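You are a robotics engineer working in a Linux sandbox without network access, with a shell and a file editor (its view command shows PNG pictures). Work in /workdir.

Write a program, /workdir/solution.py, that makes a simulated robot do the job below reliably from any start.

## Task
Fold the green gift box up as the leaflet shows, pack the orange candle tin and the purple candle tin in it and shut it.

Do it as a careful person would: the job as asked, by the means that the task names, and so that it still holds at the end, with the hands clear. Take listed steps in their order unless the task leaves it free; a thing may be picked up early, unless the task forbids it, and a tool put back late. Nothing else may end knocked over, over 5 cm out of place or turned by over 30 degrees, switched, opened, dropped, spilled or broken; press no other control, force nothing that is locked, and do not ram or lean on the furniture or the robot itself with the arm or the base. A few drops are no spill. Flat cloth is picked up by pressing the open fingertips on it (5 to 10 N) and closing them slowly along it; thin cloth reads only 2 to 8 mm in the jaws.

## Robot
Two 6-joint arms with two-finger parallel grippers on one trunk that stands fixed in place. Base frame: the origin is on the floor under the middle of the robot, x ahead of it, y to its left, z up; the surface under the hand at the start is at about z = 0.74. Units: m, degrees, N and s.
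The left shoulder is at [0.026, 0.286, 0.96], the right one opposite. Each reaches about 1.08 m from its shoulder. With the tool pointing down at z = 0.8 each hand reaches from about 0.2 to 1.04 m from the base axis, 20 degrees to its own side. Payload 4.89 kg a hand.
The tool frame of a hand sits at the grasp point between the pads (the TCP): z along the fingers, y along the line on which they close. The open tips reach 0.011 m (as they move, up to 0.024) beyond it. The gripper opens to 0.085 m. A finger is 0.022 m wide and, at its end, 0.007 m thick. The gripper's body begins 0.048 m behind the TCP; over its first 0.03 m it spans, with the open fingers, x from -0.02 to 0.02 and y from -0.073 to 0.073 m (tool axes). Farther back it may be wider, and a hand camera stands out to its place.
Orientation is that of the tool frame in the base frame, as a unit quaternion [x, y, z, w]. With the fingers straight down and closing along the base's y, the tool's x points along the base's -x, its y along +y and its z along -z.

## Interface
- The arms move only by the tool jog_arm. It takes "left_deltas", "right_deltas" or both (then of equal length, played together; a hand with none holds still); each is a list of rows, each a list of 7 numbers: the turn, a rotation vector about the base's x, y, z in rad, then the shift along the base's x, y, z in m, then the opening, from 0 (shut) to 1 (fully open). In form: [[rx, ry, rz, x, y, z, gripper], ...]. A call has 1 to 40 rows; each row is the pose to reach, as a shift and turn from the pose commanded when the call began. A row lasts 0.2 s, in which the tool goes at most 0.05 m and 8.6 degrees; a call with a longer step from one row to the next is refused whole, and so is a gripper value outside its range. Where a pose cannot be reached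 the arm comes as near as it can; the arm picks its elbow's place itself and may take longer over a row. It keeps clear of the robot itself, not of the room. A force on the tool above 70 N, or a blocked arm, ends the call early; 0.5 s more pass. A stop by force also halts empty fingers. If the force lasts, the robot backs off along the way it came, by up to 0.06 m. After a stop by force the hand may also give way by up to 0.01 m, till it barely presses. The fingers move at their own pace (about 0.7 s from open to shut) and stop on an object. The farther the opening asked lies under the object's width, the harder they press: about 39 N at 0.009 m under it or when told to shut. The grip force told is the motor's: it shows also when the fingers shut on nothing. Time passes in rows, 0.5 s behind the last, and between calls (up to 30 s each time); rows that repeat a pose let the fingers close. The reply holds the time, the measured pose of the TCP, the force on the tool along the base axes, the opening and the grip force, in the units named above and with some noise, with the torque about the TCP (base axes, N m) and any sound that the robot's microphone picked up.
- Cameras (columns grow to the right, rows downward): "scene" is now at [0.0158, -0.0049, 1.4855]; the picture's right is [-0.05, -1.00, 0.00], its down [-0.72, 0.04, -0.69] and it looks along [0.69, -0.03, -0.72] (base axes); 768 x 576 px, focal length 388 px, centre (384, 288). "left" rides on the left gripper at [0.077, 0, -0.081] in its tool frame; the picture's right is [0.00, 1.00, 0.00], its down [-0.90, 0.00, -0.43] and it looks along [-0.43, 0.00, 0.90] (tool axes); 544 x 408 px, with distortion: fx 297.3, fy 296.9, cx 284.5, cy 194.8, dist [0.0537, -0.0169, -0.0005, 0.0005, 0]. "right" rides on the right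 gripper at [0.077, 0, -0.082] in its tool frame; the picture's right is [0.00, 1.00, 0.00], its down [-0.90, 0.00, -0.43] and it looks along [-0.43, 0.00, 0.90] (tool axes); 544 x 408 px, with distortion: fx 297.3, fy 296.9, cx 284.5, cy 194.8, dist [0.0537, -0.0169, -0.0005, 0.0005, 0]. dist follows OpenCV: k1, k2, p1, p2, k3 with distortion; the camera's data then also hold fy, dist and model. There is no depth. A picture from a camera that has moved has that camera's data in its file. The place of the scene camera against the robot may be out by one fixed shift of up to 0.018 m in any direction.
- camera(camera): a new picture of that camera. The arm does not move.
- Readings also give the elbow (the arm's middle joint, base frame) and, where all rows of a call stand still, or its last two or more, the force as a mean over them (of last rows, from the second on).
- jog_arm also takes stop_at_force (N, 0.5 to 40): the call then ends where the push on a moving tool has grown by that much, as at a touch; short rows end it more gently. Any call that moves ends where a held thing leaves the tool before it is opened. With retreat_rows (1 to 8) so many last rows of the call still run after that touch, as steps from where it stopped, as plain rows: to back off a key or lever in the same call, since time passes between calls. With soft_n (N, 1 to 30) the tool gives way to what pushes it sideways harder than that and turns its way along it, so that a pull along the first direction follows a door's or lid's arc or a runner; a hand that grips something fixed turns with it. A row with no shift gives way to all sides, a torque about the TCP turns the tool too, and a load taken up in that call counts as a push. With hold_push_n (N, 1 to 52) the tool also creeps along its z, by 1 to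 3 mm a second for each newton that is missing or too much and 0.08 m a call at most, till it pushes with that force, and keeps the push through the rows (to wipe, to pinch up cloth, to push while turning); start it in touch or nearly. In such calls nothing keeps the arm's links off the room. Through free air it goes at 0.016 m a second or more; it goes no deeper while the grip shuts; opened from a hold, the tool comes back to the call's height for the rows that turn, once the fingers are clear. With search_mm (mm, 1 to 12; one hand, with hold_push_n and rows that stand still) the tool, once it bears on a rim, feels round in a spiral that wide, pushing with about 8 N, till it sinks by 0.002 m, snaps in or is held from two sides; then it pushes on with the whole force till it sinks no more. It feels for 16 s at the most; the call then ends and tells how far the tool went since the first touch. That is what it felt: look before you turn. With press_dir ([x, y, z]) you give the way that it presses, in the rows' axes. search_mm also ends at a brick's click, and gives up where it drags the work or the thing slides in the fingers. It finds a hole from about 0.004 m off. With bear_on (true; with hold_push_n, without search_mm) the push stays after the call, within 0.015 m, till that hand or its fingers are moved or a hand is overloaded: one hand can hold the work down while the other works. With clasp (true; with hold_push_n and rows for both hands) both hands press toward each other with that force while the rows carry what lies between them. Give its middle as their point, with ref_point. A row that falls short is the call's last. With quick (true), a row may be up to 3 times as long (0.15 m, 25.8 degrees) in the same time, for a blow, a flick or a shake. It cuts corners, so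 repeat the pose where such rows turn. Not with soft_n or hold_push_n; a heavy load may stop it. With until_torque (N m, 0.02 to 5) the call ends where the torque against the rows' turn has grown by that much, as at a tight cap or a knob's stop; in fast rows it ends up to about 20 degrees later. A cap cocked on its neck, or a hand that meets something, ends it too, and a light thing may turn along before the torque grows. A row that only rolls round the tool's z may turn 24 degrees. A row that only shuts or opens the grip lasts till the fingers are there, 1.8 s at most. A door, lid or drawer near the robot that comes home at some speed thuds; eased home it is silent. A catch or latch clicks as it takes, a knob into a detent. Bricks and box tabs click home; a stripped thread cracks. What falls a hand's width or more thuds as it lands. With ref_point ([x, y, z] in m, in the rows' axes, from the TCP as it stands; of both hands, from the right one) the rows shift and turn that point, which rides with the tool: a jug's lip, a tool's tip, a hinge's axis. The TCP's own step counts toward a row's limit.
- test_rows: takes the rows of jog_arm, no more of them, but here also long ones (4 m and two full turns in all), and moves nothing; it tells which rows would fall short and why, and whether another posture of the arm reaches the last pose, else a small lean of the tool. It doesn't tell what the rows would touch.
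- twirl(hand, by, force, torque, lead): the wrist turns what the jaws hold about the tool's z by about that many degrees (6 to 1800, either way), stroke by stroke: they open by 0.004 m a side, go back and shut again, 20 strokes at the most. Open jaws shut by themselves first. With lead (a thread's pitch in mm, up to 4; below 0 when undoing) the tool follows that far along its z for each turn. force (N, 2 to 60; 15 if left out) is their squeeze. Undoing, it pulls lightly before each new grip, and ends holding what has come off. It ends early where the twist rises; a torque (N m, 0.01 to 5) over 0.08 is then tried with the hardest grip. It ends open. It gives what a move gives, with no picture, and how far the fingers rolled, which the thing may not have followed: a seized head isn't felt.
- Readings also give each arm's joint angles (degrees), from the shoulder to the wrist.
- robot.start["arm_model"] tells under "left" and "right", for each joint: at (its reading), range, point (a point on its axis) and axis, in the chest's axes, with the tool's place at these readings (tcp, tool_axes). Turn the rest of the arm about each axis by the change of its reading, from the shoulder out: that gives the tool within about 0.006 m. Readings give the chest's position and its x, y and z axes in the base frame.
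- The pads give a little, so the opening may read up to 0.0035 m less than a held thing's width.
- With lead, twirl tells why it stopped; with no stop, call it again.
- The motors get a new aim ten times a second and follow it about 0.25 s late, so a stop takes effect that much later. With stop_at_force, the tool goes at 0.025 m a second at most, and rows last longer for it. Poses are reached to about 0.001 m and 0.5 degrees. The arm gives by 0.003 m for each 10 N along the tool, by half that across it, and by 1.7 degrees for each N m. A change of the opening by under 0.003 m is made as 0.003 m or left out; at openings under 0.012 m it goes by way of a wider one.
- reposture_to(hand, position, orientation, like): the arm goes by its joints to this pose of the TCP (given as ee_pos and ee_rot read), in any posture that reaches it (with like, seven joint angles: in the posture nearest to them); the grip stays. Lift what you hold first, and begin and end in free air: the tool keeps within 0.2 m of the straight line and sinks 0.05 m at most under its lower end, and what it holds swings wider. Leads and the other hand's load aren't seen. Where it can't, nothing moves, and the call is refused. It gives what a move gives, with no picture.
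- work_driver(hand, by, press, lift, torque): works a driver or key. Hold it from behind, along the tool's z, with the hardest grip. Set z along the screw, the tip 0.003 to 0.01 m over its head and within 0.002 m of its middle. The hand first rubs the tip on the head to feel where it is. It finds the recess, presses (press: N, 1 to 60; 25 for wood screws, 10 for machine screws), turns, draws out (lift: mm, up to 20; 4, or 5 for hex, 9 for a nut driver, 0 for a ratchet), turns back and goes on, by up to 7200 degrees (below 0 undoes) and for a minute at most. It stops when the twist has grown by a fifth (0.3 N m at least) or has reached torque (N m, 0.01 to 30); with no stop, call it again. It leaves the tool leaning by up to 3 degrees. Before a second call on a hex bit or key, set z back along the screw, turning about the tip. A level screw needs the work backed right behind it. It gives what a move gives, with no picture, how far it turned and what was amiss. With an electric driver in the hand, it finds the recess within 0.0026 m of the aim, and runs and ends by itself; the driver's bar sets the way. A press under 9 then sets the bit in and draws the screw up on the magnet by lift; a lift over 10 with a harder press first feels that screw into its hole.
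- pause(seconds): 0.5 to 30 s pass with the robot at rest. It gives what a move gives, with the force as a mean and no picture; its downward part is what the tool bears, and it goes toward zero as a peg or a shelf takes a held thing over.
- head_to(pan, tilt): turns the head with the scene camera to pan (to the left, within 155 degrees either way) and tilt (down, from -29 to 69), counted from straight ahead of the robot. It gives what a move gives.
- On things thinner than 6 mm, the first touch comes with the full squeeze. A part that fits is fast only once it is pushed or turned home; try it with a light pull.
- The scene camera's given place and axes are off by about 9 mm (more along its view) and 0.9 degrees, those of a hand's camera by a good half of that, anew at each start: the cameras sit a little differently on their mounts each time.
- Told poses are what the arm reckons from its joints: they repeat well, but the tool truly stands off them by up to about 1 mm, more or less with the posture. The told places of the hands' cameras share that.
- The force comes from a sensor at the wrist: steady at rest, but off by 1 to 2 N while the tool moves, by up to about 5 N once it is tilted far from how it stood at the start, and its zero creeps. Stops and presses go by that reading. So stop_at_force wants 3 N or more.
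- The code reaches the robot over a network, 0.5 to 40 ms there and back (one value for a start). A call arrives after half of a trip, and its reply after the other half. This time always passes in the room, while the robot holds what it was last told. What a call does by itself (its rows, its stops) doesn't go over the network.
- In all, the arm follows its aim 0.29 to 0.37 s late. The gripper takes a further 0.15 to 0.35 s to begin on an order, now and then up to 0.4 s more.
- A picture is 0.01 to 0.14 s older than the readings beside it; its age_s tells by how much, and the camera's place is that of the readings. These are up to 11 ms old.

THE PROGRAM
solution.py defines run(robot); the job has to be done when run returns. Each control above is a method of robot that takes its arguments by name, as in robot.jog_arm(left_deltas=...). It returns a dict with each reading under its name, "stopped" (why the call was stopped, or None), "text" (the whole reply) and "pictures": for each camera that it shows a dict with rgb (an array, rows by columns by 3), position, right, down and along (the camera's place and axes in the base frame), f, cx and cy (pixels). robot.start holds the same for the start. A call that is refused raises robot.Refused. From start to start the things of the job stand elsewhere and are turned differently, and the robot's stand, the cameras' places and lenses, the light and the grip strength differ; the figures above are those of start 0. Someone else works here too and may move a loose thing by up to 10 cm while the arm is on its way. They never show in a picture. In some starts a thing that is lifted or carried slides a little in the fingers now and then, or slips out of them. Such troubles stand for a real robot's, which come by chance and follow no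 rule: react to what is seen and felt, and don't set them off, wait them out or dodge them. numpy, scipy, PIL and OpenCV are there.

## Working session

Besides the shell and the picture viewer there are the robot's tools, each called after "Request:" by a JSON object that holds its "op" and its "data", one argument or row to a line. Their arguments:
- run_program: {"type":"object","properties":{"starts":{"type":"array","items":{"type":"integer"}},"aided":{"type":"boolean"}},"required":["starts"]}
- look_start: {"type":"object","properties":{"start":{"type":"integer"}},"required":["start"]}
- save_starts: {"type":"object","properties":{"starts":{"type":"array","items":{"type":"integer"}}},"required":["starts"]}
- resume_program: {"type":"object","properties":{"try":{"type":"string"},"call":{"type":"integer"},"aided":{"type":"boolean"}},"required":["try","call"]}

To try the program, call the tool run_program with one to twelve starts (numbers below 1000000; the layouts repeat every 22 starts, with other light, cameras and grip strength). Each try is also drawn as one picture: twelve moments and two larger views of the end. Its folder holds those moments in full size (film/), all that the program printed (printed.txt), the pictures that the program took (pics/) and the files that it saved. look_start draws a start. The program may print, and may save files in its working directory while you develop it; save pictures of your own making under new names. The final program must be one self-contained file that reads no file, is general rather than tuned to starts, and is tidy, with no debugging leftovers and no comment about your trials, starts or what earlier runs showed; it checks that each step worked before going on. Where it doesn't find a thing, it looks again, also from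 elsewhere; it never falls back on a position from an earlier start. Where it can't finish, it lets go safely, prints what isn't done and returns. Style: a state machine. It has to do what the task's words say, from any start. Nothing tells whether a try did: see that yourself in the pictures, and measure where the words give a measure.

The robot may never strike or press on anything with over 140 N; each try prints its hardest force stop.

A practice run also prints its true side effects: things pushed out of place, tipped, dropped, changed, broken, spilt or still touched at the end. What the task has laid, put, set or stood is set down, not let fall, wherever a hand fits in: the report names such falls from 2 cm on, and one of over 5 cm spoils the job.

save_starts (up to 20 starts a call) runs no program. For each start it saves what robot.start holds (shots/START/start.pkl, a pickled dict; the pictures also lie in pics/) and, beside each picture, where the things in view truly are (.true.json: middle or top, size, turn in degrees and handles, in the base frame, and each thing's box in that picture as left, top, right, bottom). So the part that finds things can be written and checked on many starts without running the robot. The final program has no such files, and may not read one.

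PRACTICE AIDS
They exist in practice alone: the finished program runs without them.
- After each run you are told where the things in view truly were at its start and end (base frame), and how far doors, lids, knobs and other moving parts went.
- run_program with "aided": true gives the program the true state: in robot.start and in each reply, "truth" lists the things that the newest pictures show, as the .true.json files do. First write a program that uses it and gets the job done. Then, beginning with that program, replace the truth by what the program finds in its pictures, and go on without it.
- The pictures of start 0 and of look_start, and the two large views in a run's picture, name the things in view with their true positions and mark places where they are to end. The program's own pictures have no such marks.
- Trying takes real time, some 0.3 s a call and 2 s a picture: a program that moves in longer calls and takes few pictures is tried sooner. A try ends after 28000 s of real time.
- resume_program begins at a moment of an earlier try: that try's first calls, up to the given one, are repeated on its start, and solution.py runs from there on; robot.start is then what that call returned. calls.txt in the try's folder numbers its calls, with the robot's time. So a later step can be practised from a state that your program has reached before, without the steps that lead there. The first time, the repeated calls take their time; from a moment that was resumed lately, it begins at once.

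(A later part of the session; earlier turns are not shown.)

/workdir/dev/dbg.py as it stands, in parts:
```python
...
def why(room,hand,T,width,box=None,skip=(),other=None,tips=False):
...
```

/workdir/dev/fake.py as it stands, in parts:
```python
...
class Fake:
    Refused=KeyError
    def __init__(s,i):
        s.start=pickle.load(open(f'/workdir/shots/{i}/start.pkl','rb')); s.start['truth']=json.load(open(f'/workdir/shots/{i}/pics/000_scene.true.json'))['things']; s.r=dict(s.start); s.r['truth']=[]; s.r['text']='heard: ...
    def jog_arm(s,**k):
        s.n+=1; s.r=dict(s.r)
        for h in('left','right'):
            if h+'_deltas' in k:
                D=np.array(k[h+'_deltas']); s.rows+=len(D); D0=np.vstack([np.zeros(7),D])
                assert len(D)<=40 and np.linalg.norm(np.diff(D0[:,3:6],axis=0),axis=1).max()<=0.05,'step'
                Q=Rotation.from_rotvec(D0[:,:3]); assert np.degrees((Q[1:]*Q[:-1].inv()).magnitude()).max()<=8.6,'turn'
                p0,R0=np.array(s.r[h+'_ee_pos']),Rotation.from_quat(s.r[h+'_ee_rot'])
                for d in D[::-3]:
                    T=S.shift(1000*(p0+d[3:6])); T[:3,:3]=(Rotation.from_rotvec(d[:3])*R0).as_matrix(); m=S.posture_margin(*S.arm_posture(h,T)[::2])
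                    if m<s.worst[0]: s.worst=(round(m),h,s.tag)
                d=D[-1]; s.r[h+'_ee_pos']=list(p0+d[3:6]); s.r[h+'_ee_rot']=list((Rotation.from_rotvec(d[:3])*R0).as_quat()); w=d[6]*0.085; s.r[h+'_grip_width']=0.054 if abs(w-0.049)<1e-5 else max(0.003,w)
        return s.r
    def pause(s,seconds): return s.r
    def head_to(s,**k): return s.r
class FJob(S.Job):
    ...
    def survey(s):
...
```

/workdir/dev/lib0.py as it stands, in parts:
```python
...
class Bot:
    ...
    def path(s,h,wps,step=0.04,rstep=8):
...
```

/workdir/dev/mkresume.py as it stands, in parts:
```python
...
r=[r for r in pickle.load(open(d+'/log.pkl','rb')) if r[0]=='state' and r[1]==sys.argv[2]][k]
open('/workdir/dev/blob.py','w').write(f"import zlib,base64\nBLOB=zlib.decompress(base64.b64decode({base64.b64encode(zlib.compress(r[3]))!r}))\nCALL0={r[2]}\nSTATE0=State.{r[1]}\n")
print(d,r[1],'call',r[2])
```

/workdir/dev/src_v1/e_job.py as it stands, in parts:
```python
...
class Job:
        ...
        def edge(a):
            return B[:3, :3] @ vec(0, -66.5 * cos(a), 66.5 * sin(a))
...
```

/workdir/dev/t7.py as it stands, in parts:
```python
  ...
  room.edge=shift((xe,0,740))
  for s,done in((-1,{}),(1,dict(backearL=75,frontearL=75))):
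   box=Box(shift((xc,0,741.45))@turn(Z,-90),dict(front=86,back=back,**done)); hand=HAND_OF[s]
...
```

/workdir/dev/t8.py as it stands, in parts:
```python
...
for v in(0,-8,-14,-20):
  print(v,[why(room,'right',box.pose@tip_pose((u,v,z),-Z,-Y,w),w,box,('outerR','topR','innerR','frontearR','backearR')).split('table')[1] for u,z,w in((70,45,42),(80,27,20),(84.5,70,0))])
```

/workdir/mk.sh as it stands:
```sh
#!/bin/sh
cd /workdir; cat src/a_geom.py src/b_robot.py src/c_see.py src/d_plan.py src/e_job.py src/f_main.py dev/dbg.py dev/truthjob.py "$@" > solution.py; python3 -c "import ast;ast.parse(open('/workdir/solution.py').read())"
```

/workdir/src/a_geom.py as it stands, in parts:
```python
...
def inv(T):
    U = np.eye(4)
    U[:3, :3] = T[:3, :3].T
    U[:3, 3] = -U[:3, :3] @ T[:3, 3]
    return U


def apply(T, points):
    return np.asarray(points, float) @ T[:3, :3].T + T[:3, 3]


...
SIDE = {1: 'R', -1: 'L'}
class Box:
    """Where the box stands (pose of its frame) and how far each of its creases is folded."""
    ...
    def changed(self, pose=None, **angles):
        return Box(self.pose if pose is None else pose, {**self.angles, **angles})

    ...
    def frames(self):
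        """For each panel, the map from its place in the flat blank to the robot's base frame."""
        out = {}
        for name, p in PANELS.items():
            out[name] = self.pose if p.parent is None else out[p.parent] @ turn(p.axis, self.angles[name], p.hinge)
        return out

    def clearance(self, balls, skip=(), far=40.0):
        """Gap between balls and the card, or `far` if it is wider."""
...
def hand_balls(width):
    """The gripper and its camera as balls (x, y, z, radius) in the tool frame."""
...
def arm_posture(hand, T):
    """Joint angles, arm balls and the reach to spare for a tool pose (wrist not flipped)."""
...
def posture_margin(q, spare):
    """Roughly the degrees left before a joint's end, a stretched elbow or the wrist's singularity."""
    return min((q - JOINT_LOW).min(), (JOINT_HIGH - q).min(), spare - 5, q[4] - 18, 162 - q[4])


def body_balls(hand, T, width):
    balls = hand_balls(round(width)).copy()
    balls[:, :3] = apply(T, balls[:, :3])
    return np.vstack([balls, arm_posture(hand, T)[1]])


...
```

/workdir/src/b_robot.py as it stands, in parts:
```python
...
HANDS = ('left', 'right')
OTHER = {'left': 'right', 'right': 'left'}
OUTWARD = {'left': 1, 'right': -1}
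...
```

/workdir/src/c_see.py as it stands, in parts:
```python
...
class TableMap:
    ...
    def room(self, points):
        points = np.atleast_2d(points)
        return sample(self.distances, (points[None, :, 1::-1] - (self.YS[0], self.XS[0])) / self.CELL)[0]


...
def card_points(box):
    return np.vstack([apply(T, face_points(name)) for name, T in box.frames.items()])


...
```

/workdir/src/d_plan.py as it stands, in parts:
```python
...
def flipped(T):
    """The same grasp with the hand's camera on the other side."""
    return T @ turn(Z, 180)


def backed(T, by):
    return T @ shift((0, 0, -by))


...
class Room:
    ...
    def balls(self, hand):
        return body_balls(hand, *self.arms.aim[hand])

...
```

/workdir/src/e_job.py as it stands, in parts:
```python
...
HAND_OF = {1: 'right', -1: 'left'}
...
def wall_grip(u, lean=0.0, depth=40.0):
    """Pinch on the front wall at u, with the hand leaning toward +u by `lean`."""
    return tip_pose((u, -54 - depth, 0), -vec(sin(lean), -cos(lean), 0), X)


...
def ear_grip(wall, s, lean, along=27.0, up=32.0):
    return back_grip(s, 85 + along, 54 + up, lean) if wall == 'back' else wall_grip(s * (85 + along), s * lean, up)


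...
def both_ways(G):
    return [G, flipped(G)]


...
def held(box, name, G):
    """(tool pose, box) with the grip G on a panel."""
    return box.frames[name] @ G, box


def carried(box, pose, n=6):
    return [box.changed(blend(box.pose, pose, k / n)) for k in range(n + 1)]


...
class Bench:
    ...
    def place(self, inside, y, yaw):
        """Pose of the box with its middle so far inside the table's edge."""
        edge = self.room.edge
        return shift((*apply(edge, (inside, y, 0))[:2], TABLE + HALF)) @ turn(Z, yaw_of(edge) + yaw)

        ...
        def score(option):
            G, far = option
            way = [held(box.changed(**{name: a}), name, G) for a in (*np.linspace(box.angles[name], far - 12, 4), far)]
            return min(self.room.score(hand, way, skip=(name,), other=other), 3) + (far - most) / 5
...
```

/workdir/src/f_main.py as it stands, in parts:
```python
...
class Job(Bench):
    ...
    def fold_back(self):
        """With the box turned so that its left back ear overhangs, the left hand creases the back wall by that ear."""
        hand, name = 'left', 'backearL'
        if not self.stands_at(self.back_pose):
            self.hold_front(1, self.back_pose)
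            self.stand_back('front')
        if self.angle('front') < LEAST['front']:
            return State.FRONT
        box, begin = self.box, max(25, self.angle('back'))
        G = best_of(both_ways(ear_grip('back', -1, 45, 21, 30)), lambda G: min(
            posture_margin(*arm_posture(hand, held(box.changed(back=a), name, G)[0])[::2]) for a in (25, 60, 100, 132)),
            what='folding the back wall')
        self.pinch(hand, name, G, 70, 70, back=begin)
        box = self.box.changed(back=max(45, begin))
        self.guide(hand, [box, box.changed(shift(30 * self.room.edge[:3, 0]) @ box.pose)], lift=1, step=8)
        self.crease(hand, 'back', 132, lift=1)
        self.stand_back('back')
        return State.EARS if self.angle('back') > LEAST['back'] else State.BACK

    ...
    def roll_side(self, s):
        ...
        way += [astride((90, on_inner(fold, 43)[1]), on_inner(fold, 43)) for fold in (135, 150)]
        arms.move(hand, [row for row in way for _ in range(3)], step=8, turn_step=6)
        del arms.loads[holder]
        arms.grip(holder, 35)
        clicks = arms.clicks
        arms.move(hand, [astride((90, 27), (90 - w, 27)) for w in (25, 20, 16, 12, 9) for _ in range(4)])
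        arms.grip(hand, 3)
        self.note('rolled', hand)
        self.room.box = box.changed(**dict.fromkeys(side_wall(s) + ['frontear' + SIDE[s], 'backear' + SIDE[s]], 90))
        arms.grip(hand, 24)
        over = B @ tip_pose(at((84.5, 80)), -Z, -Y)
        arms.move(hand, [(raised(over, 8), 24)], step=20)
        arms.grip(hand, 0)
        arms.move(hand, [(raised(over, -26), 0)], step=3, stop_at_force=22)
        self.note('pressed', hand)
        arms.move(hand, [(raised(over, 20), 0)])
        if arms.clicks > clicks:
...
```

View /tmp/m.png

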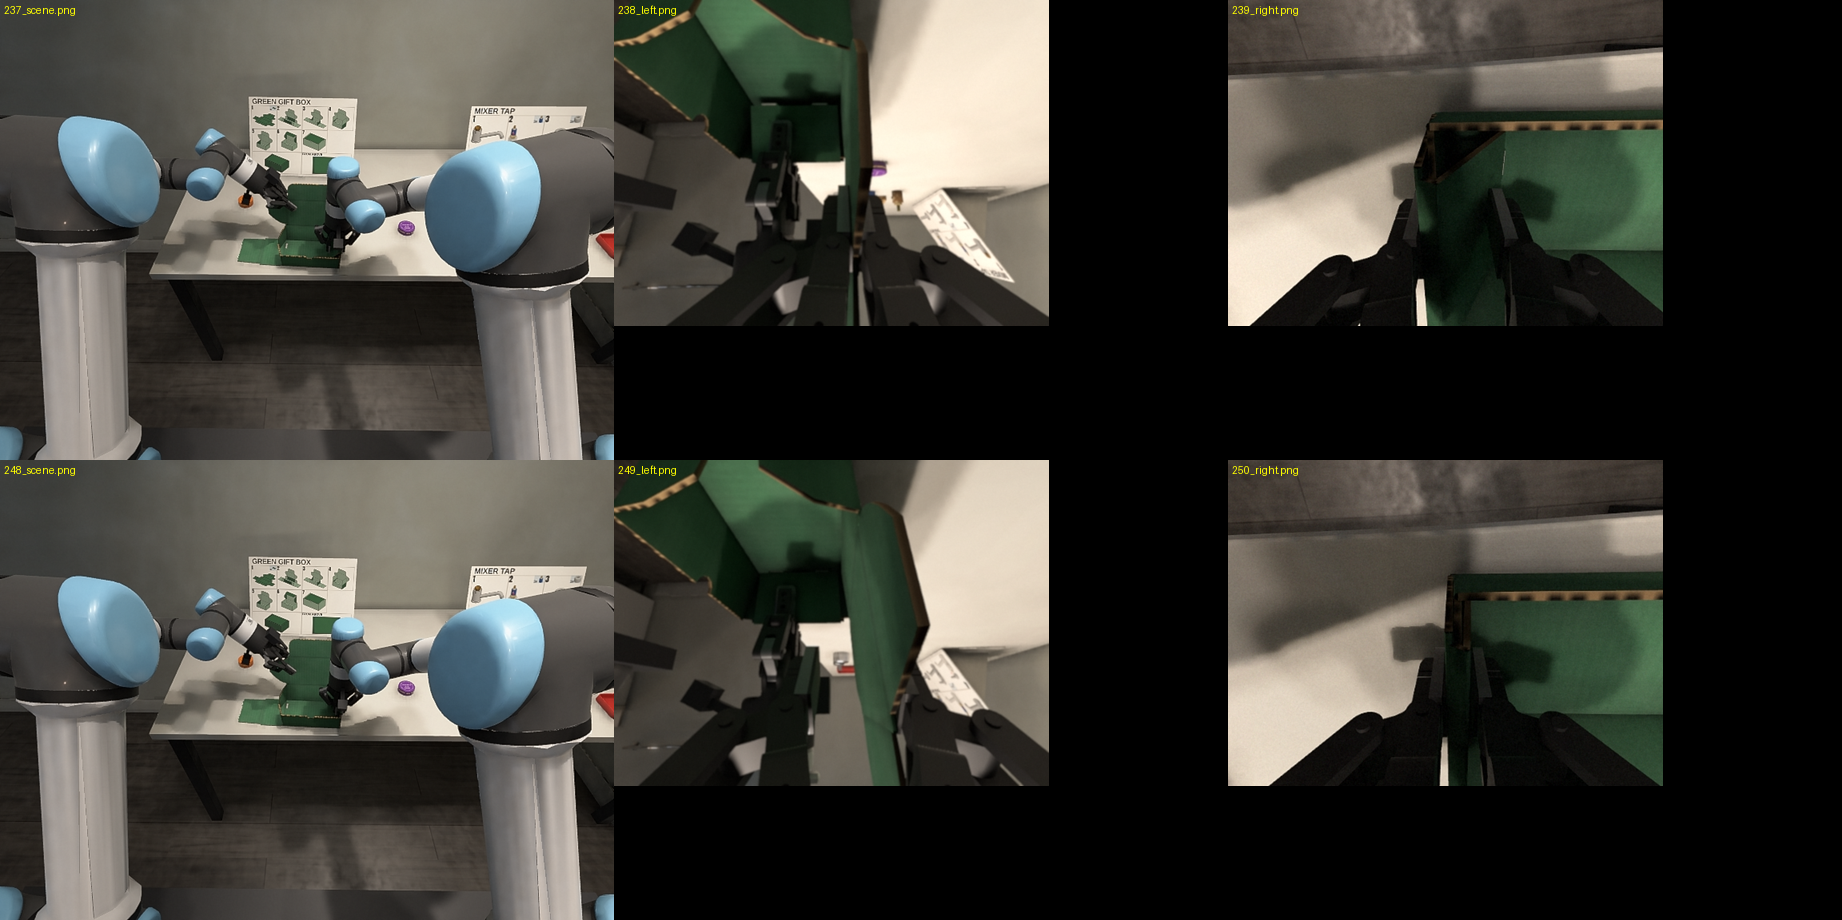

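```bash
cd /workdir; for r in 030 031 032 033 036 037 038; do f=$(ls runs/${r}_*/printed.txt); echo "## $f"; grep -E "top[LR]" $f | cut -c1-170 | head -16; done
```

```text
## runs/030_start10/printed.txt
## runs/031_start10/printed.txt
up l[-40 -54  35] F[ 0 -1  5] w3 r[94  0 44] F[-1 -2  0] w0 | back72 front90 beR88 feR89 inR1 outR87 topR1 @666,1,742 y-90 t0 
open r[74  0 77] F[ 0 -2  0] w73 | back72 front90 beR90 feR90 inR10 outR90 topR13 @667,2,742 y-89 t0 
phi67 r[68  0 70] F[ 0 -2  2] w68 | back72 front90 beR92 feR90 inR13 outR90 topR36 @666,2,742 y-89 t0 
phi90 r[65  0 61] F[ 0 -3  3] w61 | back72 front90 beR97 feR90 inR15 outR90 topR61 @666,2,742 y-89 t0 
phi112 r[66  0 51] F[ 0 -1  5] w53 | back72 front90 beR98 feR90 inR43 outR90 topR65 @666,1,742 y-89 t0 
phi135 r[70  1 44] F[2 1 8] w43 | back72 front90 beR94 feR90 inR87 outR90 topR53 @666,2,741 y-89 t0 
phi150 r[75  0 42] F[ 0 -3 12] w36 | back72 front90 beR89 feR90 inR108 outR89 topR48 @666,1,741 y-89 t0 
phi165 r[76  1 41] F[-6  0 12] w37 | back72 front90 beR89 feR90 inR112 outR90 topR46 @666,1,741 y-89 t0 
phi175 r[79  0 40] F[-8 -1 10] w38 | back72 front90 beR89 feR90 inR114 outR90 topR46 @666,0,741 y-89 t0 
phi183 r[80  0 41] F[-9 -3 10] w38 | back72 front90 beR89 feR90 inR115 outR90 topR46 @666,0,741 y-90 t0 
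## runs/032_start10/printed.txt
down l[-52  54 138] F[-1 -1  5] w3 | back88 lid2 beR77 feR84 inR7 outR16 topR8 @663,2,742 y-90 t0 
up l[-52  54 137] F[0 0 5] w3 r[94  0 44] F[-1 -1  2] w0 | back87 front83 lid3 beR89 feR89 inR1 outR87 topR1 @662,2,742 y-90 t0 
open r[74  0 77] F[ 0 -3  0] w74 | back87 front83 lid5 beR90 feR90 inR10 outR90 topR13 @659,2,743 y-90 t2 
phi67 r[68  0 70] F[ 0 -2  2] w68 | back87 front83 lid3 beR90 feR90 inR13 outR90 topR36 @661,2,742 y-90 t0 
phi90 r[65  0 61] F[ 1 -1  2] w60 | back87 front83 lid3 beR90 feR90 inR10 outR90 topR71 @661,2,741 y-90 t0 
phi112 r[65  0 49] F[0 1 2] w52 | back87 front83 lid3 beR90 feR90 inR21 outR90 topR86 @662,2,741 y-90 t0 
phi135 r[71  0 41] F[-1  1  3] w40 | back87 front83 lid3 beR90 feR90 inR42 outR90 topR89 @662,1,741 y-90 t0 
phi150 r[75  0 36] F[0 0 1] w30 | back88 front84 lid3 beR90 feR90 inR57 outR90 topR90 @662,1,742 y-90 t0 
phi165 r[80  0 34] F[0 0 1] w20 | back88 front84 lid3 beR90 feR90 inR81 outR90 topR84 @662,2,742 y-90 t0 
phi175 r[85  1 36] F[5 1 6] w16 | back88 front84 lid3 beR92 feR91 inR108 outR90 topR69 @663,2,741 y-90 t0 
phi183 r[86  0 36] F[4 2 4] w16 | back88 front84 lid3 beR90 feR90 inR108 outR90 topR72 @663,3,742 y-90 t0 
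## runs/033_start10/printed.txt
phi135 [] r[70  0 38] F[0 1 3] w41 | back87 front84 lid3 beR90 feR90 inR44 outR90 topR89 @662,1,741 y-90 t0 
phi150 [] r[74  0 30] F[0 0 3] w30 | back88 front84 lid3 beR90 feR90 inR59 outR90 topR91 @662,1,741 y-90 t0 
phi162 [] r[78 -1 24] F[0 0 2] w24 | back88 front84 lid3 beR89 feR89 inR72 outR89 topR90 @662,1,741 y-90 t0 
phi171 [] r[80  0 24] F[-3 -1  6] w20 | back88 front84 lid3 beR89 feR89 inR79 outR89 topR87 @662,1,741 y-90 t0 
phi177 [] r[84  0 24] F[-2 -1  9] w14 | back88 front84 lid2 beR89 feR89 inR103 outR90 topR71 @662,0,741 y-90 t0 
phi183 [] r[85  0 23] F[-3 -1  8] w9 | back87 front84 lid3 beR90 feR90 inR105 outR90 topR75 @662,1,741 y-90 t0 
look | back88 front84 lid2 beR90 inR103 topR76 @662,1,742 y-90 t0 
## runs/036_start10/printed.txt
150 l[-72   0  32] F[-1 -1  4] w32 | inL47 outL90 topL99 @665,1,741 y-91 t0 
w25 z27 l[-77   0  27] F[ 0 -2  3] w26 | inL58 outL90 topL99 @666,2,742 y-91 t0 
w20 z27 l[-79   0  27] F[ 3 -2  0] w22 | inL64 outL89 topL98 @666,2,742 y-91 t0 
w16 z27 l[-80   0  28] F[ 4 -2  2] w21 | inL70 outL89 topL94 @666,3,742 y-91 t0 
w12 z27 l[-83   1  29] F[ 4 -3  3] w18 | inL88 outL89 topL80 @666,3,742 y-91 t0 
w12 z24 l[-83   1  28] F[ 3 -4 11] w17 | inL89 outL89 topL80 @666,3,741 y-91 t0 
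w12 z21 l[-83   1  28] F[ 2 -6 16] w17 | inL90 outL89 topL80 @666,3,741 y-91 t0 
w12 z18 l[-83   1  28] F[ 2 -8 22] w17 | inL90 outL89 topL79 @666,3,741 y-91 t0 
## runs/037_start10/printed.txt
150 l[-73   0  31] F[ 1 -1  3] w32 | back89 front88 inL48 outL90 topL99 @665,1,741 y-91 t0 
free l[-74   0  31] F[1 0 3] w32 | back89 front88 inL48 outL90 topL99 @665,2,741 y-91 t0 
w25 z27 l[-77   0  27] F[0 0 2] w25 | back89 front88 inL59 outL90 topL98 @666,2,741 y-90 t0 
w20 z27 l[-79   0  27] F[0 1 1] w22 | back89 front88 inL66 outL89 topL96 @666,2,742 y-90 t0 
w16 z27 l[-82   0  27] F[1 0 2] w21 | back89 front88 inL72 outL89 topL92 @666,4,742 y-90 t0 
w12 z27 l[-83   1  28] F[ 0 -1  3] w16 | back89 front88 inL94 outL89 topL77 @666,3,741 y-90 t0 
w8 z27 l[-84   0  28] F[1 1 4] w10 | back89 front88 inL104 outL90 topL76 @666,1,742 y-90 t0 
w4 z27 l[-85   0  28] F[0 0 3] w9 | back89 front88 inL104 outL90 topL76 @666,1,742 y-90 t0 
w0 z27 l[-85   0  28] F[ 0 -1  3] w9 | back89 front88 inL104 outL90 topL76 @666,1,742 y-90 t0 
open l[-84   0  26] F[0 0 1] w24 | back89 front88 inL102 outL90 topL78 @666,2,741 y-90 t0 
out l[-85   0 116] F[0 0 0] w24 | inL102 outL90 topL78 @666,2,741 y-90 t0 
## runs/038_start10/printed.txt
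over l[-85   0  72] F[0 0 1] w0 | back89 front88 inL102 outL90 topL78 @666,2,741 y-90 t0 
z69 l[-85   0  70] F[1 0 1] w0 | back89 front88 inL101 outL90 topL78 @666,2,741 y-90 t0 
   >> 381.2 heard: click, click back89 front89 inL99 outL90 topL80 @666,2,741 y-90 t0
z67 l[-85   0  69] F[ 1 -1  5] w0 | back89 front89 inL99 outL90 topL80 @666,2,741 y-90 t0 
z65 l[-84   0  69] F[ 0 -2  9] w0 | back89 front89 inL99 outL90 topL80 @666,2,741 y-90 t0 
z63 l[-84   0  69] F[ 0 -3 13] w0 | back89 front89 inL99 outL90 topL80 @666,2,741 y-90 t0 
z61 l[-84   0  69] F[ 1 -4 16] w0 | back89 front89 inL96 outL90 topL83 @666,2,741 y-90 t0 
z59 l[-84   0  68] F[ 1 -6 19] w0 | back89 front89 inL93 outL90 topL87 @666,2,741 y-90 t0 
wait l[-84   0  68] F[ 1 -5 19] w0 | back89 front89 inL93 outL90 topL87 @666,2,741 y-90 t0 
up l[-85   0  92] F[1 0 0] w0 | inL92 outL90 topL87 @666,2,741 y-90 t0 
wait l[-85   0  92] F[1 0 0] w0 | inL92 outL90 topL87 @666,2,741 y-90 t0 
```

```bash
cd /workdir; cat > dev/h1.py <<'E'
import sys; sys.path.insert(0,'/workdir/dev')
from fake import *
from fake import S
globals().update({k:v for k,v in S.__dict__.items() if not k.startswith('__')})
for i in (10,5):
    J=FJob(Fake(i)); J.survey(); J.room.things=np.zeros((0,4)); b=Box(J.front_pose)
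    print('edge',J.room.edge[0,3])
    for lean in (0,15,25,35):
      for fl,G in enumerate(both_ways(wall_grip(30,lean,42))):
        s=''
        for a in (12,15,18,25,100,142,150,156):
            T,bb=held(b.changed(front=a),'front',G); q,_,sp=arm_posture('right',T); balls=body_balls('right',T,3); balls=balls[balls[:,3]>6.6]
            s+=' | %d: p%.0f c%.0f'%(a,posture_margin(q,sp),bb.clearance(balls,('front','frontearL','frontearR')))
        print(lean,fl,s)
# front ears
J=FJob(Fake(10)); J.survey(); J.room.things=np.zeros((0,4)); b=Box(J.work_pose,dict(front=86,back=67))
for s in (-1,1):
    hand=HAND_OF[s]; b2=b.changed(**{'backear'+SIDE[s]:72})
    for hl in (15,30):
      Gh=wall_grip(-s*40,-s*hl,36); Gh=Gh if -s*Gh[0,0]>0 else flipped(Gh); other=body_balls(OTHER[hand],b.frames['front']@Gh,3)
      for lean in (0,15,25):
        for fl,G in enumerate(both_ways(ear_grip('front',s,lean))):
            n='frontear'+SIDE[s]
            print(s,hl,lean,fl,[round(J.room.score(hand,[held(b2.changed(**{n:a}),n,G)],skip=(n,),other=other)) for a in (0,60,90,110,124,132,140,148)], why(J.room,hand,held(b2.changed(**{n:140}),n,G)[0],3,b2.changed(**{n:140}),(n,),other)[:110])
E
./mk.sh; python3 dev/h1.py
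```

```text
Traceback (most recent call last):
  File "/workdir/dev/h1.py", line 6, in <module>
    J=FJob(Fake(i)); J.survey(); J.room.things=np.zeros((0,4)); b=Box(J.front_pose)
                     ~~~~~~~~^^
  File "/workdir/dev/fake.py", line 43, in survey
    for h in S.HANDS: s.retire(h)
                      ~~~~~~~~^^^
  File "/workdir/solution.py", line 966, in retire
    self.room.travel(hand, self.room.rest_pose(hand), OPEN)
    ~~~~~~~~~~~~~~~~^^^^^^^^^^^^^^^^^^^^^^^^^^^^^^^^^^^^^^^
  File "/workdir/solution.py", line 832, in travel
    self.arms.play({hand: self.route(hand, goal, width) + [(goal, width)]})
    ~~~~~~~~~~~~~~^^^^^^^^^^^^^^^^^^^^^^^^^^^^^^^^^^^^^^^^^^^^^^^^^^^^^^^^^
  File "/workdir/solution.py", line 324, in play
    self.jog({h: r[done:done + n] for h, r in rows.items()}, options)
    ~~~~~~~~^^^^^^^^^^^^^^^^^^^^^^^^^^^^^^^^^^^^^^^^^^^^^^^^^^^^^^^^^
  File "/workdir/solution.py", line 355, in jog
    self.take(self.robot.jog_arm(**deltas, **options))
              ~~~~~~~~~~~~~~~~~~^^^^^^^^^^^^^^^^^^^^^
  File "/workdir/dev/fake.py", line 19, in jog_arm
    if m<s.worst[0]: s.worst=(round(m),h,s.tag)
                                         ^^^^^
AttributeError: 'Fake' object has no attribute 'tag'
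```

```bash
cd /workdir; sed -i 's/^    Refused=KeyError/    Refused=KeyError; tag=""/' dev/fake.py; python3 dev/h1.py
```

```text
edge 575.4880710285885
0 0  | 12: p19 c40 | 15: p24 c40 | 18: p28 c40 | 25: p35 c40 | 100: p68 c40 | 142: p25 c27 | 150: p-7 c9 | 156: p-29 c-5
0 1  | 12: p19 c40 | 15: p24 c40 | 18: p28 c40 | 25: p35 c40 | 100: p62 c40 | 142: p25 c27 | 150: p-7 c9 | 156: p-29 c-5
15 0  | 12: p8 c40 | 15: p11 c40 | 18: p15 c40 | 25: p24 c40 | 100: p55 c40 | 142: p46 c25 | 150: p32 c7 | 156: p9 c-7
15 1  | 12: p8 c40 | 15: p11 c40 | 18: p15 c40 | 25: p24 c40 | 100: p55 c40 | 142: p46 c25 | 150: p32 c7 | 156: p9 c-7
25 0  | 12: p2 c40 | 15: p6 c40 | 18: p9 c40 | 25: p18 c40 | 100: p45 c40 | 142: p39 c22 | 150: p38 c4 | 156: p36 c-9
25 1  | 12: p2 c40 | 15: p6 c40 | 18: p9 c40 | 25: p18 c40 | 100: p45 c40 | 142: p39 c22 | 150: p38 c4 | 156: p36 c-9
35 0  | 12: p-0 c40 | 15: p2 c40 | 18: p6 c40 | 25: p14 c40 | 100: p36 c40 | 142: p31 c17 | 150: p30 c-0 | 156: p30 c-9
35 1  | 12: p-0 c40 | 15: p2 c40 | 18: p6 c40 | 25: p14 c40 | 100: p36 c40 | 142: p31 c17 | 150: p30 c-0 | 156: p30 c-9
edge 625.7889637227771
0 0  | 12: p23 c40 | 15: p27 c40 | 18: p31 c40 | 25: p39 c40 | 100: p68 c40 | 142: p-20 c27 | 150: p-53 c9 | 156: p-76 c-5
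0 1  | 12: p23 c40 | 15: p27 c40 | 18: p31 c40 | 25: p39 c40 | 100: p64 c40 | 142: p-20 c27 | 150: p-53 c9 | 156: p-76 c-5
15 0  | 12: p13 c40 | 15: p16 c40 | 18: p20 c40 | 25: p29 c40 | 100: p55 c40 | 142: p17 c25 | 150: p-16 c7 | 156: p-39 c-7
15 1  | 12: p13 c40 | 15: p16 c40 | 18: p20 c40 | 25: p29 c40 | 100: p55 c40 | 142: p17 c25 | 150: p-16 c7 | 156: p-39 c-7
25 0  | 12: p8 c40 | 15: p11 c40 | 18: p15 c40 | 25: p24 c40 | 100: p45 c40 | 142: p38 c22 | 150: p13 c4 | 156: p-10 c-9
25 1  | 12: p8 c40 | 15: p11 c40 | 18: p15 c40 | 25: p24 c40 | 100: p45 c40 | 142: p38 c22 | 150: p13 c4 | 156: p-10 c-9
35 0  | 12: p6 c40 | 15: p9 c40 | 18: p12 c40 | 25: p21 c40 | 100: p36 c40 | 142: p31 c17 | 150: p31 c-0 | 156: p22 c-9
35 1  | 12: p6 c40 | 15: p9 c40 | 18: p12 c40 | 25: p21 c40 | 100: p36 c40 | 142: p31 c17 | 150: p31 c-0 | 156: p22 c-9
-1 15 0 0 [11, 11, 9, 6, 4, 3, 2, 2] post 67 q=[ 21  37  97 137  91 -29] table 70 front 2 other 31
-1 15 0 1 [11, 11, 9, -5, 4, 3, 2, -1] post 24 q=[ 21  37  97 137  91 151] table 70 front 2 other 22
-1 15 15 0 [22, 21, 20, 16, 12, 9, 7, 4] post 64 q=[ 24  42  82 115  98 -25] table 67 front 7 other 21
-1 15 15 1 [22, 21, 12, -5, 7, 9, 5, -12] post 20 q=[ 24  42  82 115  98 155] table 67 front 7 other 13
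-1 15 25 0 [29, 27, 25, 22, 17, 12, 6, -7] post 60 q=[ 25  48  72 100 102 -22] table 63 front 9 other 14
-1 15 25 1 [29, 11, -8, -5, 5, 11, 6, -13] post 17 q=[ 25  48  72 100 102 158] table 63 front 9 other 14
-1 30 0 0 [11, 11, 9, 6, 4, 3, 2, 2] post 67 q=[ 21  37  97 137  91 -29] table 70 front 2 other 62
-1 30 0 1 [11, 11, 9, -5, 4, 3, 2, 2] post 24 q=[ 21  37  97 137  91 151] table 70 front 2 other 43
-1 30 15 0 [22, 21, 20, 16, 12, 9, 7, 5] post 64 q=[ 24  42  82 115  98 -25] table 67 front 7 other 49
-1 30 15 1 [22, 21, 12, -5, 7, 9, 7, 5] post 20 q=[ 24  42  82 115  98 155] table 67 front 7 other 32
-1 30 25 0 [29, 27, 25, 22, 17, 12, 9, 3] post 60 q=[ 25  48  72 100 102 -22] table 63 front 9 other 39
-1 30 25 1 [29, 11, -8, -5, 5, 11, 9, -1] post 17 q=[ 25  48  72 100 102 158] table 63 front 9 other 27
1 15 0 0 [11, 11, 9, -5, 4, 3, 2, -1] post 24 q=[ 21  37  97 137  91 151] table 70 front 2 other 22
1 15 0 1 [11, 11, 9, 6, 4, 3, 2, 2] post 67 q=[ 21  37  97 137  91 -29] table 70 front 2 other 31
1 15 15 0 [22, 21, 12, -5, 6, 9, 5, -12] post 20 q=[ 24  42  82 115  98 155] table 67 front 7 other 13
1 15 15 1 [22, 21, 20, 16, 12, 9, 7, 4] post 64 q=[ 24  42  82 115  98 -25] table 67 front 7 other 21
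1 15 25 0 [29, 11, -8, -4, 5, 11, 6, -13] post 17 q=[ 25  48  72 100 102 158] table 63 front 9 other 14
1 15 25 1 [29, 27, 25, 22, 17, 12, 6, -7] post 60 q=[ 25  48  72 100 102 -22] table 63 front 9 other 14
1 30 0 0 [11, 11, 9, -5, 4, 3, 2, 2] post 24 q=[ 21  37  97 137  91 151] table 70 front 2 other 43
1 30 0 1 [11, 11, 9, 6, 4, 3, 2, 2] post 67 q=[ 21  37  97 137  91 -29] table 70 front 2 other 62
1 30 15 0 [22, 21, 12, -5, 6, 9, 7, 5] post 20 q=[ 24  42  82 115  98 155] table 67 front 7 other 32
1 30 15 1 [22, 21, 20, 16, 12, 9, 7, 5] post 64 q=[ 24  42  82 115  98 -25] table 67 front 7 other 49
1 30 25 0 [29, 11, -8, -4, 5, 11, 9, -1] post 17 q=[ 25  48  72 100 102 158] table 63 front 9 other 27
1 30 25 1 [29, 27, 25, 22, 17, 12, 9, 3] post 60 q=[ 25  48  72 100 102 -22] table 63 front 9 other 39
```

```bash
cd /workdir; cat > dev/h2.py <<'E'
import sys; sys.path.insert(0,'/workdir/dev')
from fake import *
from fake import S
globals().update({k:v for k,v in S.__dict__.items() if not k.startswith('__')})
for i in (10,5):
    J=FJob(Fake(i)); J.survey(); J.room.things=np.zeros((0,4)); R=J.room
    print('edge',J.room.edge[0,3], 'com',card_points(Box(np.eye(4),dict(front=88))).mean(0))
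    for yaw,ins,y in ((20,80,-70),(30,85,-70),(30,100,-70),(30,90,-30),(40,100,-70),(40,100,-30)):
      P=J.place(ins,y,yaw); b=Box(P,dict(front=88))
      com=apply(inv(R.edge),card_points(b).mean(0))[0]
      for lean in (45,55):
        out=[]
        for fl,G in enumerate(both_ways(ear_grip('back',-1,lean,21,30))):
          T=held(b.changed(back=12),'backearL',G)[0]
          c0=min(R.clearance('left',backed(T,k),50,None) for k in (0,35,70)); cb=min(b.clearance(body_balls('left',backed(T,k),50),('backearL',)) for k in (0,35,70))
          ps=[posture_margin(*arm_posture('left',held(b.changed(back=a),'backearL',G)[0])[::2]) for a in (12,40,70,100,135)]
          cl=[b.changed(back=a).clearance(body_balls('left',held(b.changed(back=a),'backearL',G)[0],3)[hand_balls(3).shape[0]//3:],('backearL',)) for a in (12,70,135,142)]
          out.append('tab %.0f box %.0f p%s c%s'%(c0,cb,np.round(ps).astype(int),np.round(cl).astype(int)))
        print(yaw,ins,y,lean,'com %.0f'%com,' || '.join(out))
    for P in (J.place(90,-70,30),):
      for hand in HANDS:
        for lean in (-15,0,15):
          for fl,G in enumerate(both_ways(wall_grip(30*-OUTWARD[hand],lean,42))):
            b=Box(J.place(50,0,-90)); way=carried(b.changed(front=86),P,10)
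            s=[round(R.score(hand,[(held(b.changed(front=a),'front',G)[0],None) for a in (12,40,70)])), round(R.score(hand,[(held(w,'front',G)[0],None) for w in way]))]
            s.append([round(R.score(hand,[(held(way[k].changed(front=a),'front',G)[0],None) for a in (100,130,148)])) for k in (0,1,2,3,4)])
            print('  front',hand,lean,fl,s)
E
python3 dev/h2.py
```

```text
edge 575.4880710285885 com [-1.5 58.1  5.2]
20 80 -70 45 com 59 tab -3 box 15 p[ 6 35 39 27 16] c[8 8 8 3] || tab -3 box 17 p[ 6 35 39 27 16] c[14 14 11  3]
20 80 -70 55 com 59 tab 3 box 19 p[10 35 28 18  8] c[14 14  7 -5] || tab 3 box 25 p[10 35 28 18  8] c[16 16  7 -5]
30 85 -70 45 com 55 tab 9 box 15 p[15 38 32 26 22] c[8 8 8 3] || tab 9 box 17 p[15 38 32 26 22] c[14 14 11  3]
30 85 -70 55 com 55 tab 17 box 19 p[20 25 21 16 13] c[14 14  7 -5] || tab 17 box 25 p[20 25 21 16 13] c[16 16  7 -5]
30 100 -70 45 com 70 tab 10 box 15 p[16 39 32 26 21] c[8 8 8 3] || tab 10 box 17 p[16 39 32 26 21] c[14 14 11  3]
30 100 -70 55 com 70 tab 17 box 19 p[20 26 21 16 12] c[14 14  7 -5] || tab 17 box 25 p[20 26 21 16 12] c[16 16  7 -5]
30 90 -30 45 com 60 tab 3 box 15 p[ 9 41 33 26 20] c[8 8 8 3] || tab 3 box 17 p[ 9 41 33 26 20] c[14 14 11  3]
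30 90 -30 55 com 60 tab 10 box 19 p[14 28 22 16 12] c[14 14  7 -5] || tab 10 box 25 p[14 28 22 16 12] c[16 16  7 -5]
40 100 -70 45 com 61 tab 21 box 15 p[26 27 27 27 12] c[8 8 8 3] || tab 21 box 17 p[26 27 27 27 12] c[14 14 11  3]
40 100 -70 55 com 61 tab 7 box 19 p[14 15 16 17 19] c[14 14  7 -5] || tab 7 box 25 p[14 15 16 17 19] c[16 16  7 -5]
40 100 -30 45 com 61 tab 17 box 15 p[20 29 28 27 26] c[8 8 8 3] || tab 17 box 17 p[20 29 28 27 26] c[14 14 11  3]
40 100 -30 55 com 61 tab 10 box 19 p[16 17 17 17 17] c[14 14  7 -5] || tab 10 box 25 p[16 17 17 17 17] c[16 16  7 -5]
  front left -15 0 [6, -100, [15, 15, 15, 15, 10]]
  front left -15 1 [6, 55, [15, 15, 15, 15, 15]]
  front left 0 0 [18, -100, [11, 17, 17, 17, 11]]
  front left 0 1 [18, 50, [11, 17, 17, 17, 17]]
  front left 15 0 [10, -100, [-19, -7, 13, 15, 11]]
  front left 15 1 [10, 41, [-19, -7, 13, 15, 15]]
  front right -15 0 [10, -100, [-18, -29, -31, -25, -9]]
  front right -15 1 [10, 52, [-18, -29, -31, -25, -9]]
  front right 0 0 [19, -100, [12, -12, -28, -34, -32]]
  front right 0 1 [19, 59, [12, -12, -28, -34, -32]]
  front right 15 0 [7, -100, [15, 14, -15, -35, -46]]
  front right 15 1 [7, 55, [15, 14, -15, -35, -46]]
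edge 625.7889637227771 com [-1.5 58.1  5.2]
20 80 -70 45 com 59 tab 2 box 15 p[11 39 42 28 15] c[8 8 8 3] || tab 2 box 17 p[11 39 42 28 15] c[14 14 11  3]
20 80 -70 55 com 59 tab 6 box 19 p[13 37 31 19  7] c[14 14  7 -5] || tab 6 box 25 p[13 37 31 19  7] c[16 16  7 -5]
30 85 -70 45 com 55 tab 12 box 15 p[18 41 34 26 20] c[8 8 8 3] || tab 12 box 17 p[18 41 34 26 20] c[14 14 11  3]
30 85 -70 55 com 55 tab 18 box 19 p[23 28 22 17 11] c[14 14  7 -5] || tab 18 box 25 p[23 28 22 17 11] c[16 16  7 -5]
30 100 -70 45 com 70 tab 13 box 15 p[19 42 34 26 20] c[8 8 8 3] || tab 13 box 17 p[19 42 34 26 20] c[14 14 11  3]
30 100 -70 55 com 70 tab 19 box 19 p[24 29 23 17 11] c[14 14  7 -5] || tab 19 box 25 p[24 29 23 17 11] c[16 16  7 -5]
30 90 -30 45 com 60 tab 6 box 15 p[13 44 35 26 19] c[8 8 8 3] || tab 6 box 17 p[13 44 35 26 19] c[14 14 11  3]
30 90 -30 55 com 60 tab 13 box 19 p[18 31 24 17 10] c[14 14  7 -5] || tab 13 box 25 p[18 31 24 17 10] c[16 16  7 -5]
40 100 -70 45 com 61 tab 25 box 15 p[ 29  30  28  27 -14] c[8 8 8 3] || tab 25 box 17 p[ 29  30  28  27 -14] c[14 14 11  3]
40 100 -70 55 com 61 tab 12 box 19 p[18 17 17 17  6] c[14 14  7 -5] || tab 12 box 25 p[18 17 17 17  6] c[16 16  7 -5]
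40 100 -30 45 com 61 tab 19 box 15 p[23 32 29 26 21] c[8 8 8 3] || tab 19 box 17 p[23 32 29 26 21] c[14 14 11  3]
40 100 -30 55 com 61 tab 14 box 19 p[20 20 18 17 15] c[14 14  7 -5] || tab 14 box 25 p[20 20 18 17 15] c[16 16  7 -5]
  front left -15 0 [11, -100, [2, 15, 15, 15, 11]]
  front left -15 1 [11, 45, [2, 15, 15, 15, 15]]
  front left 0 0 [22, -100, [-35, -11, 17, 17, 13]]
  front left 0 1 [22, 36, [-35, -11, 17, 17, 17]]
  front left 15 0 [14, -100, [-63, -52, -33, -7, 13]]
  front left 15 1 [14, 11, [-63, -52, -33, -7, 15]]
  front right -15 0 [14, -100, [-63, -72, -73, -65, -48]]
  front right -15 1 [14, 54, [-63, -72, -73, -65, -48]]
  front right 0 0 [22, -100, [-34, -57, -72, -77, -74]]
  front right 0 1 [22, 61, [-34, -57, -72, -77, -74]]
  front right 15 0 [11, -100, [3, -33, -61, -80, -90]]
  front right 15 1 [11, 46, [3, -33, -61, -80, -90]]
```

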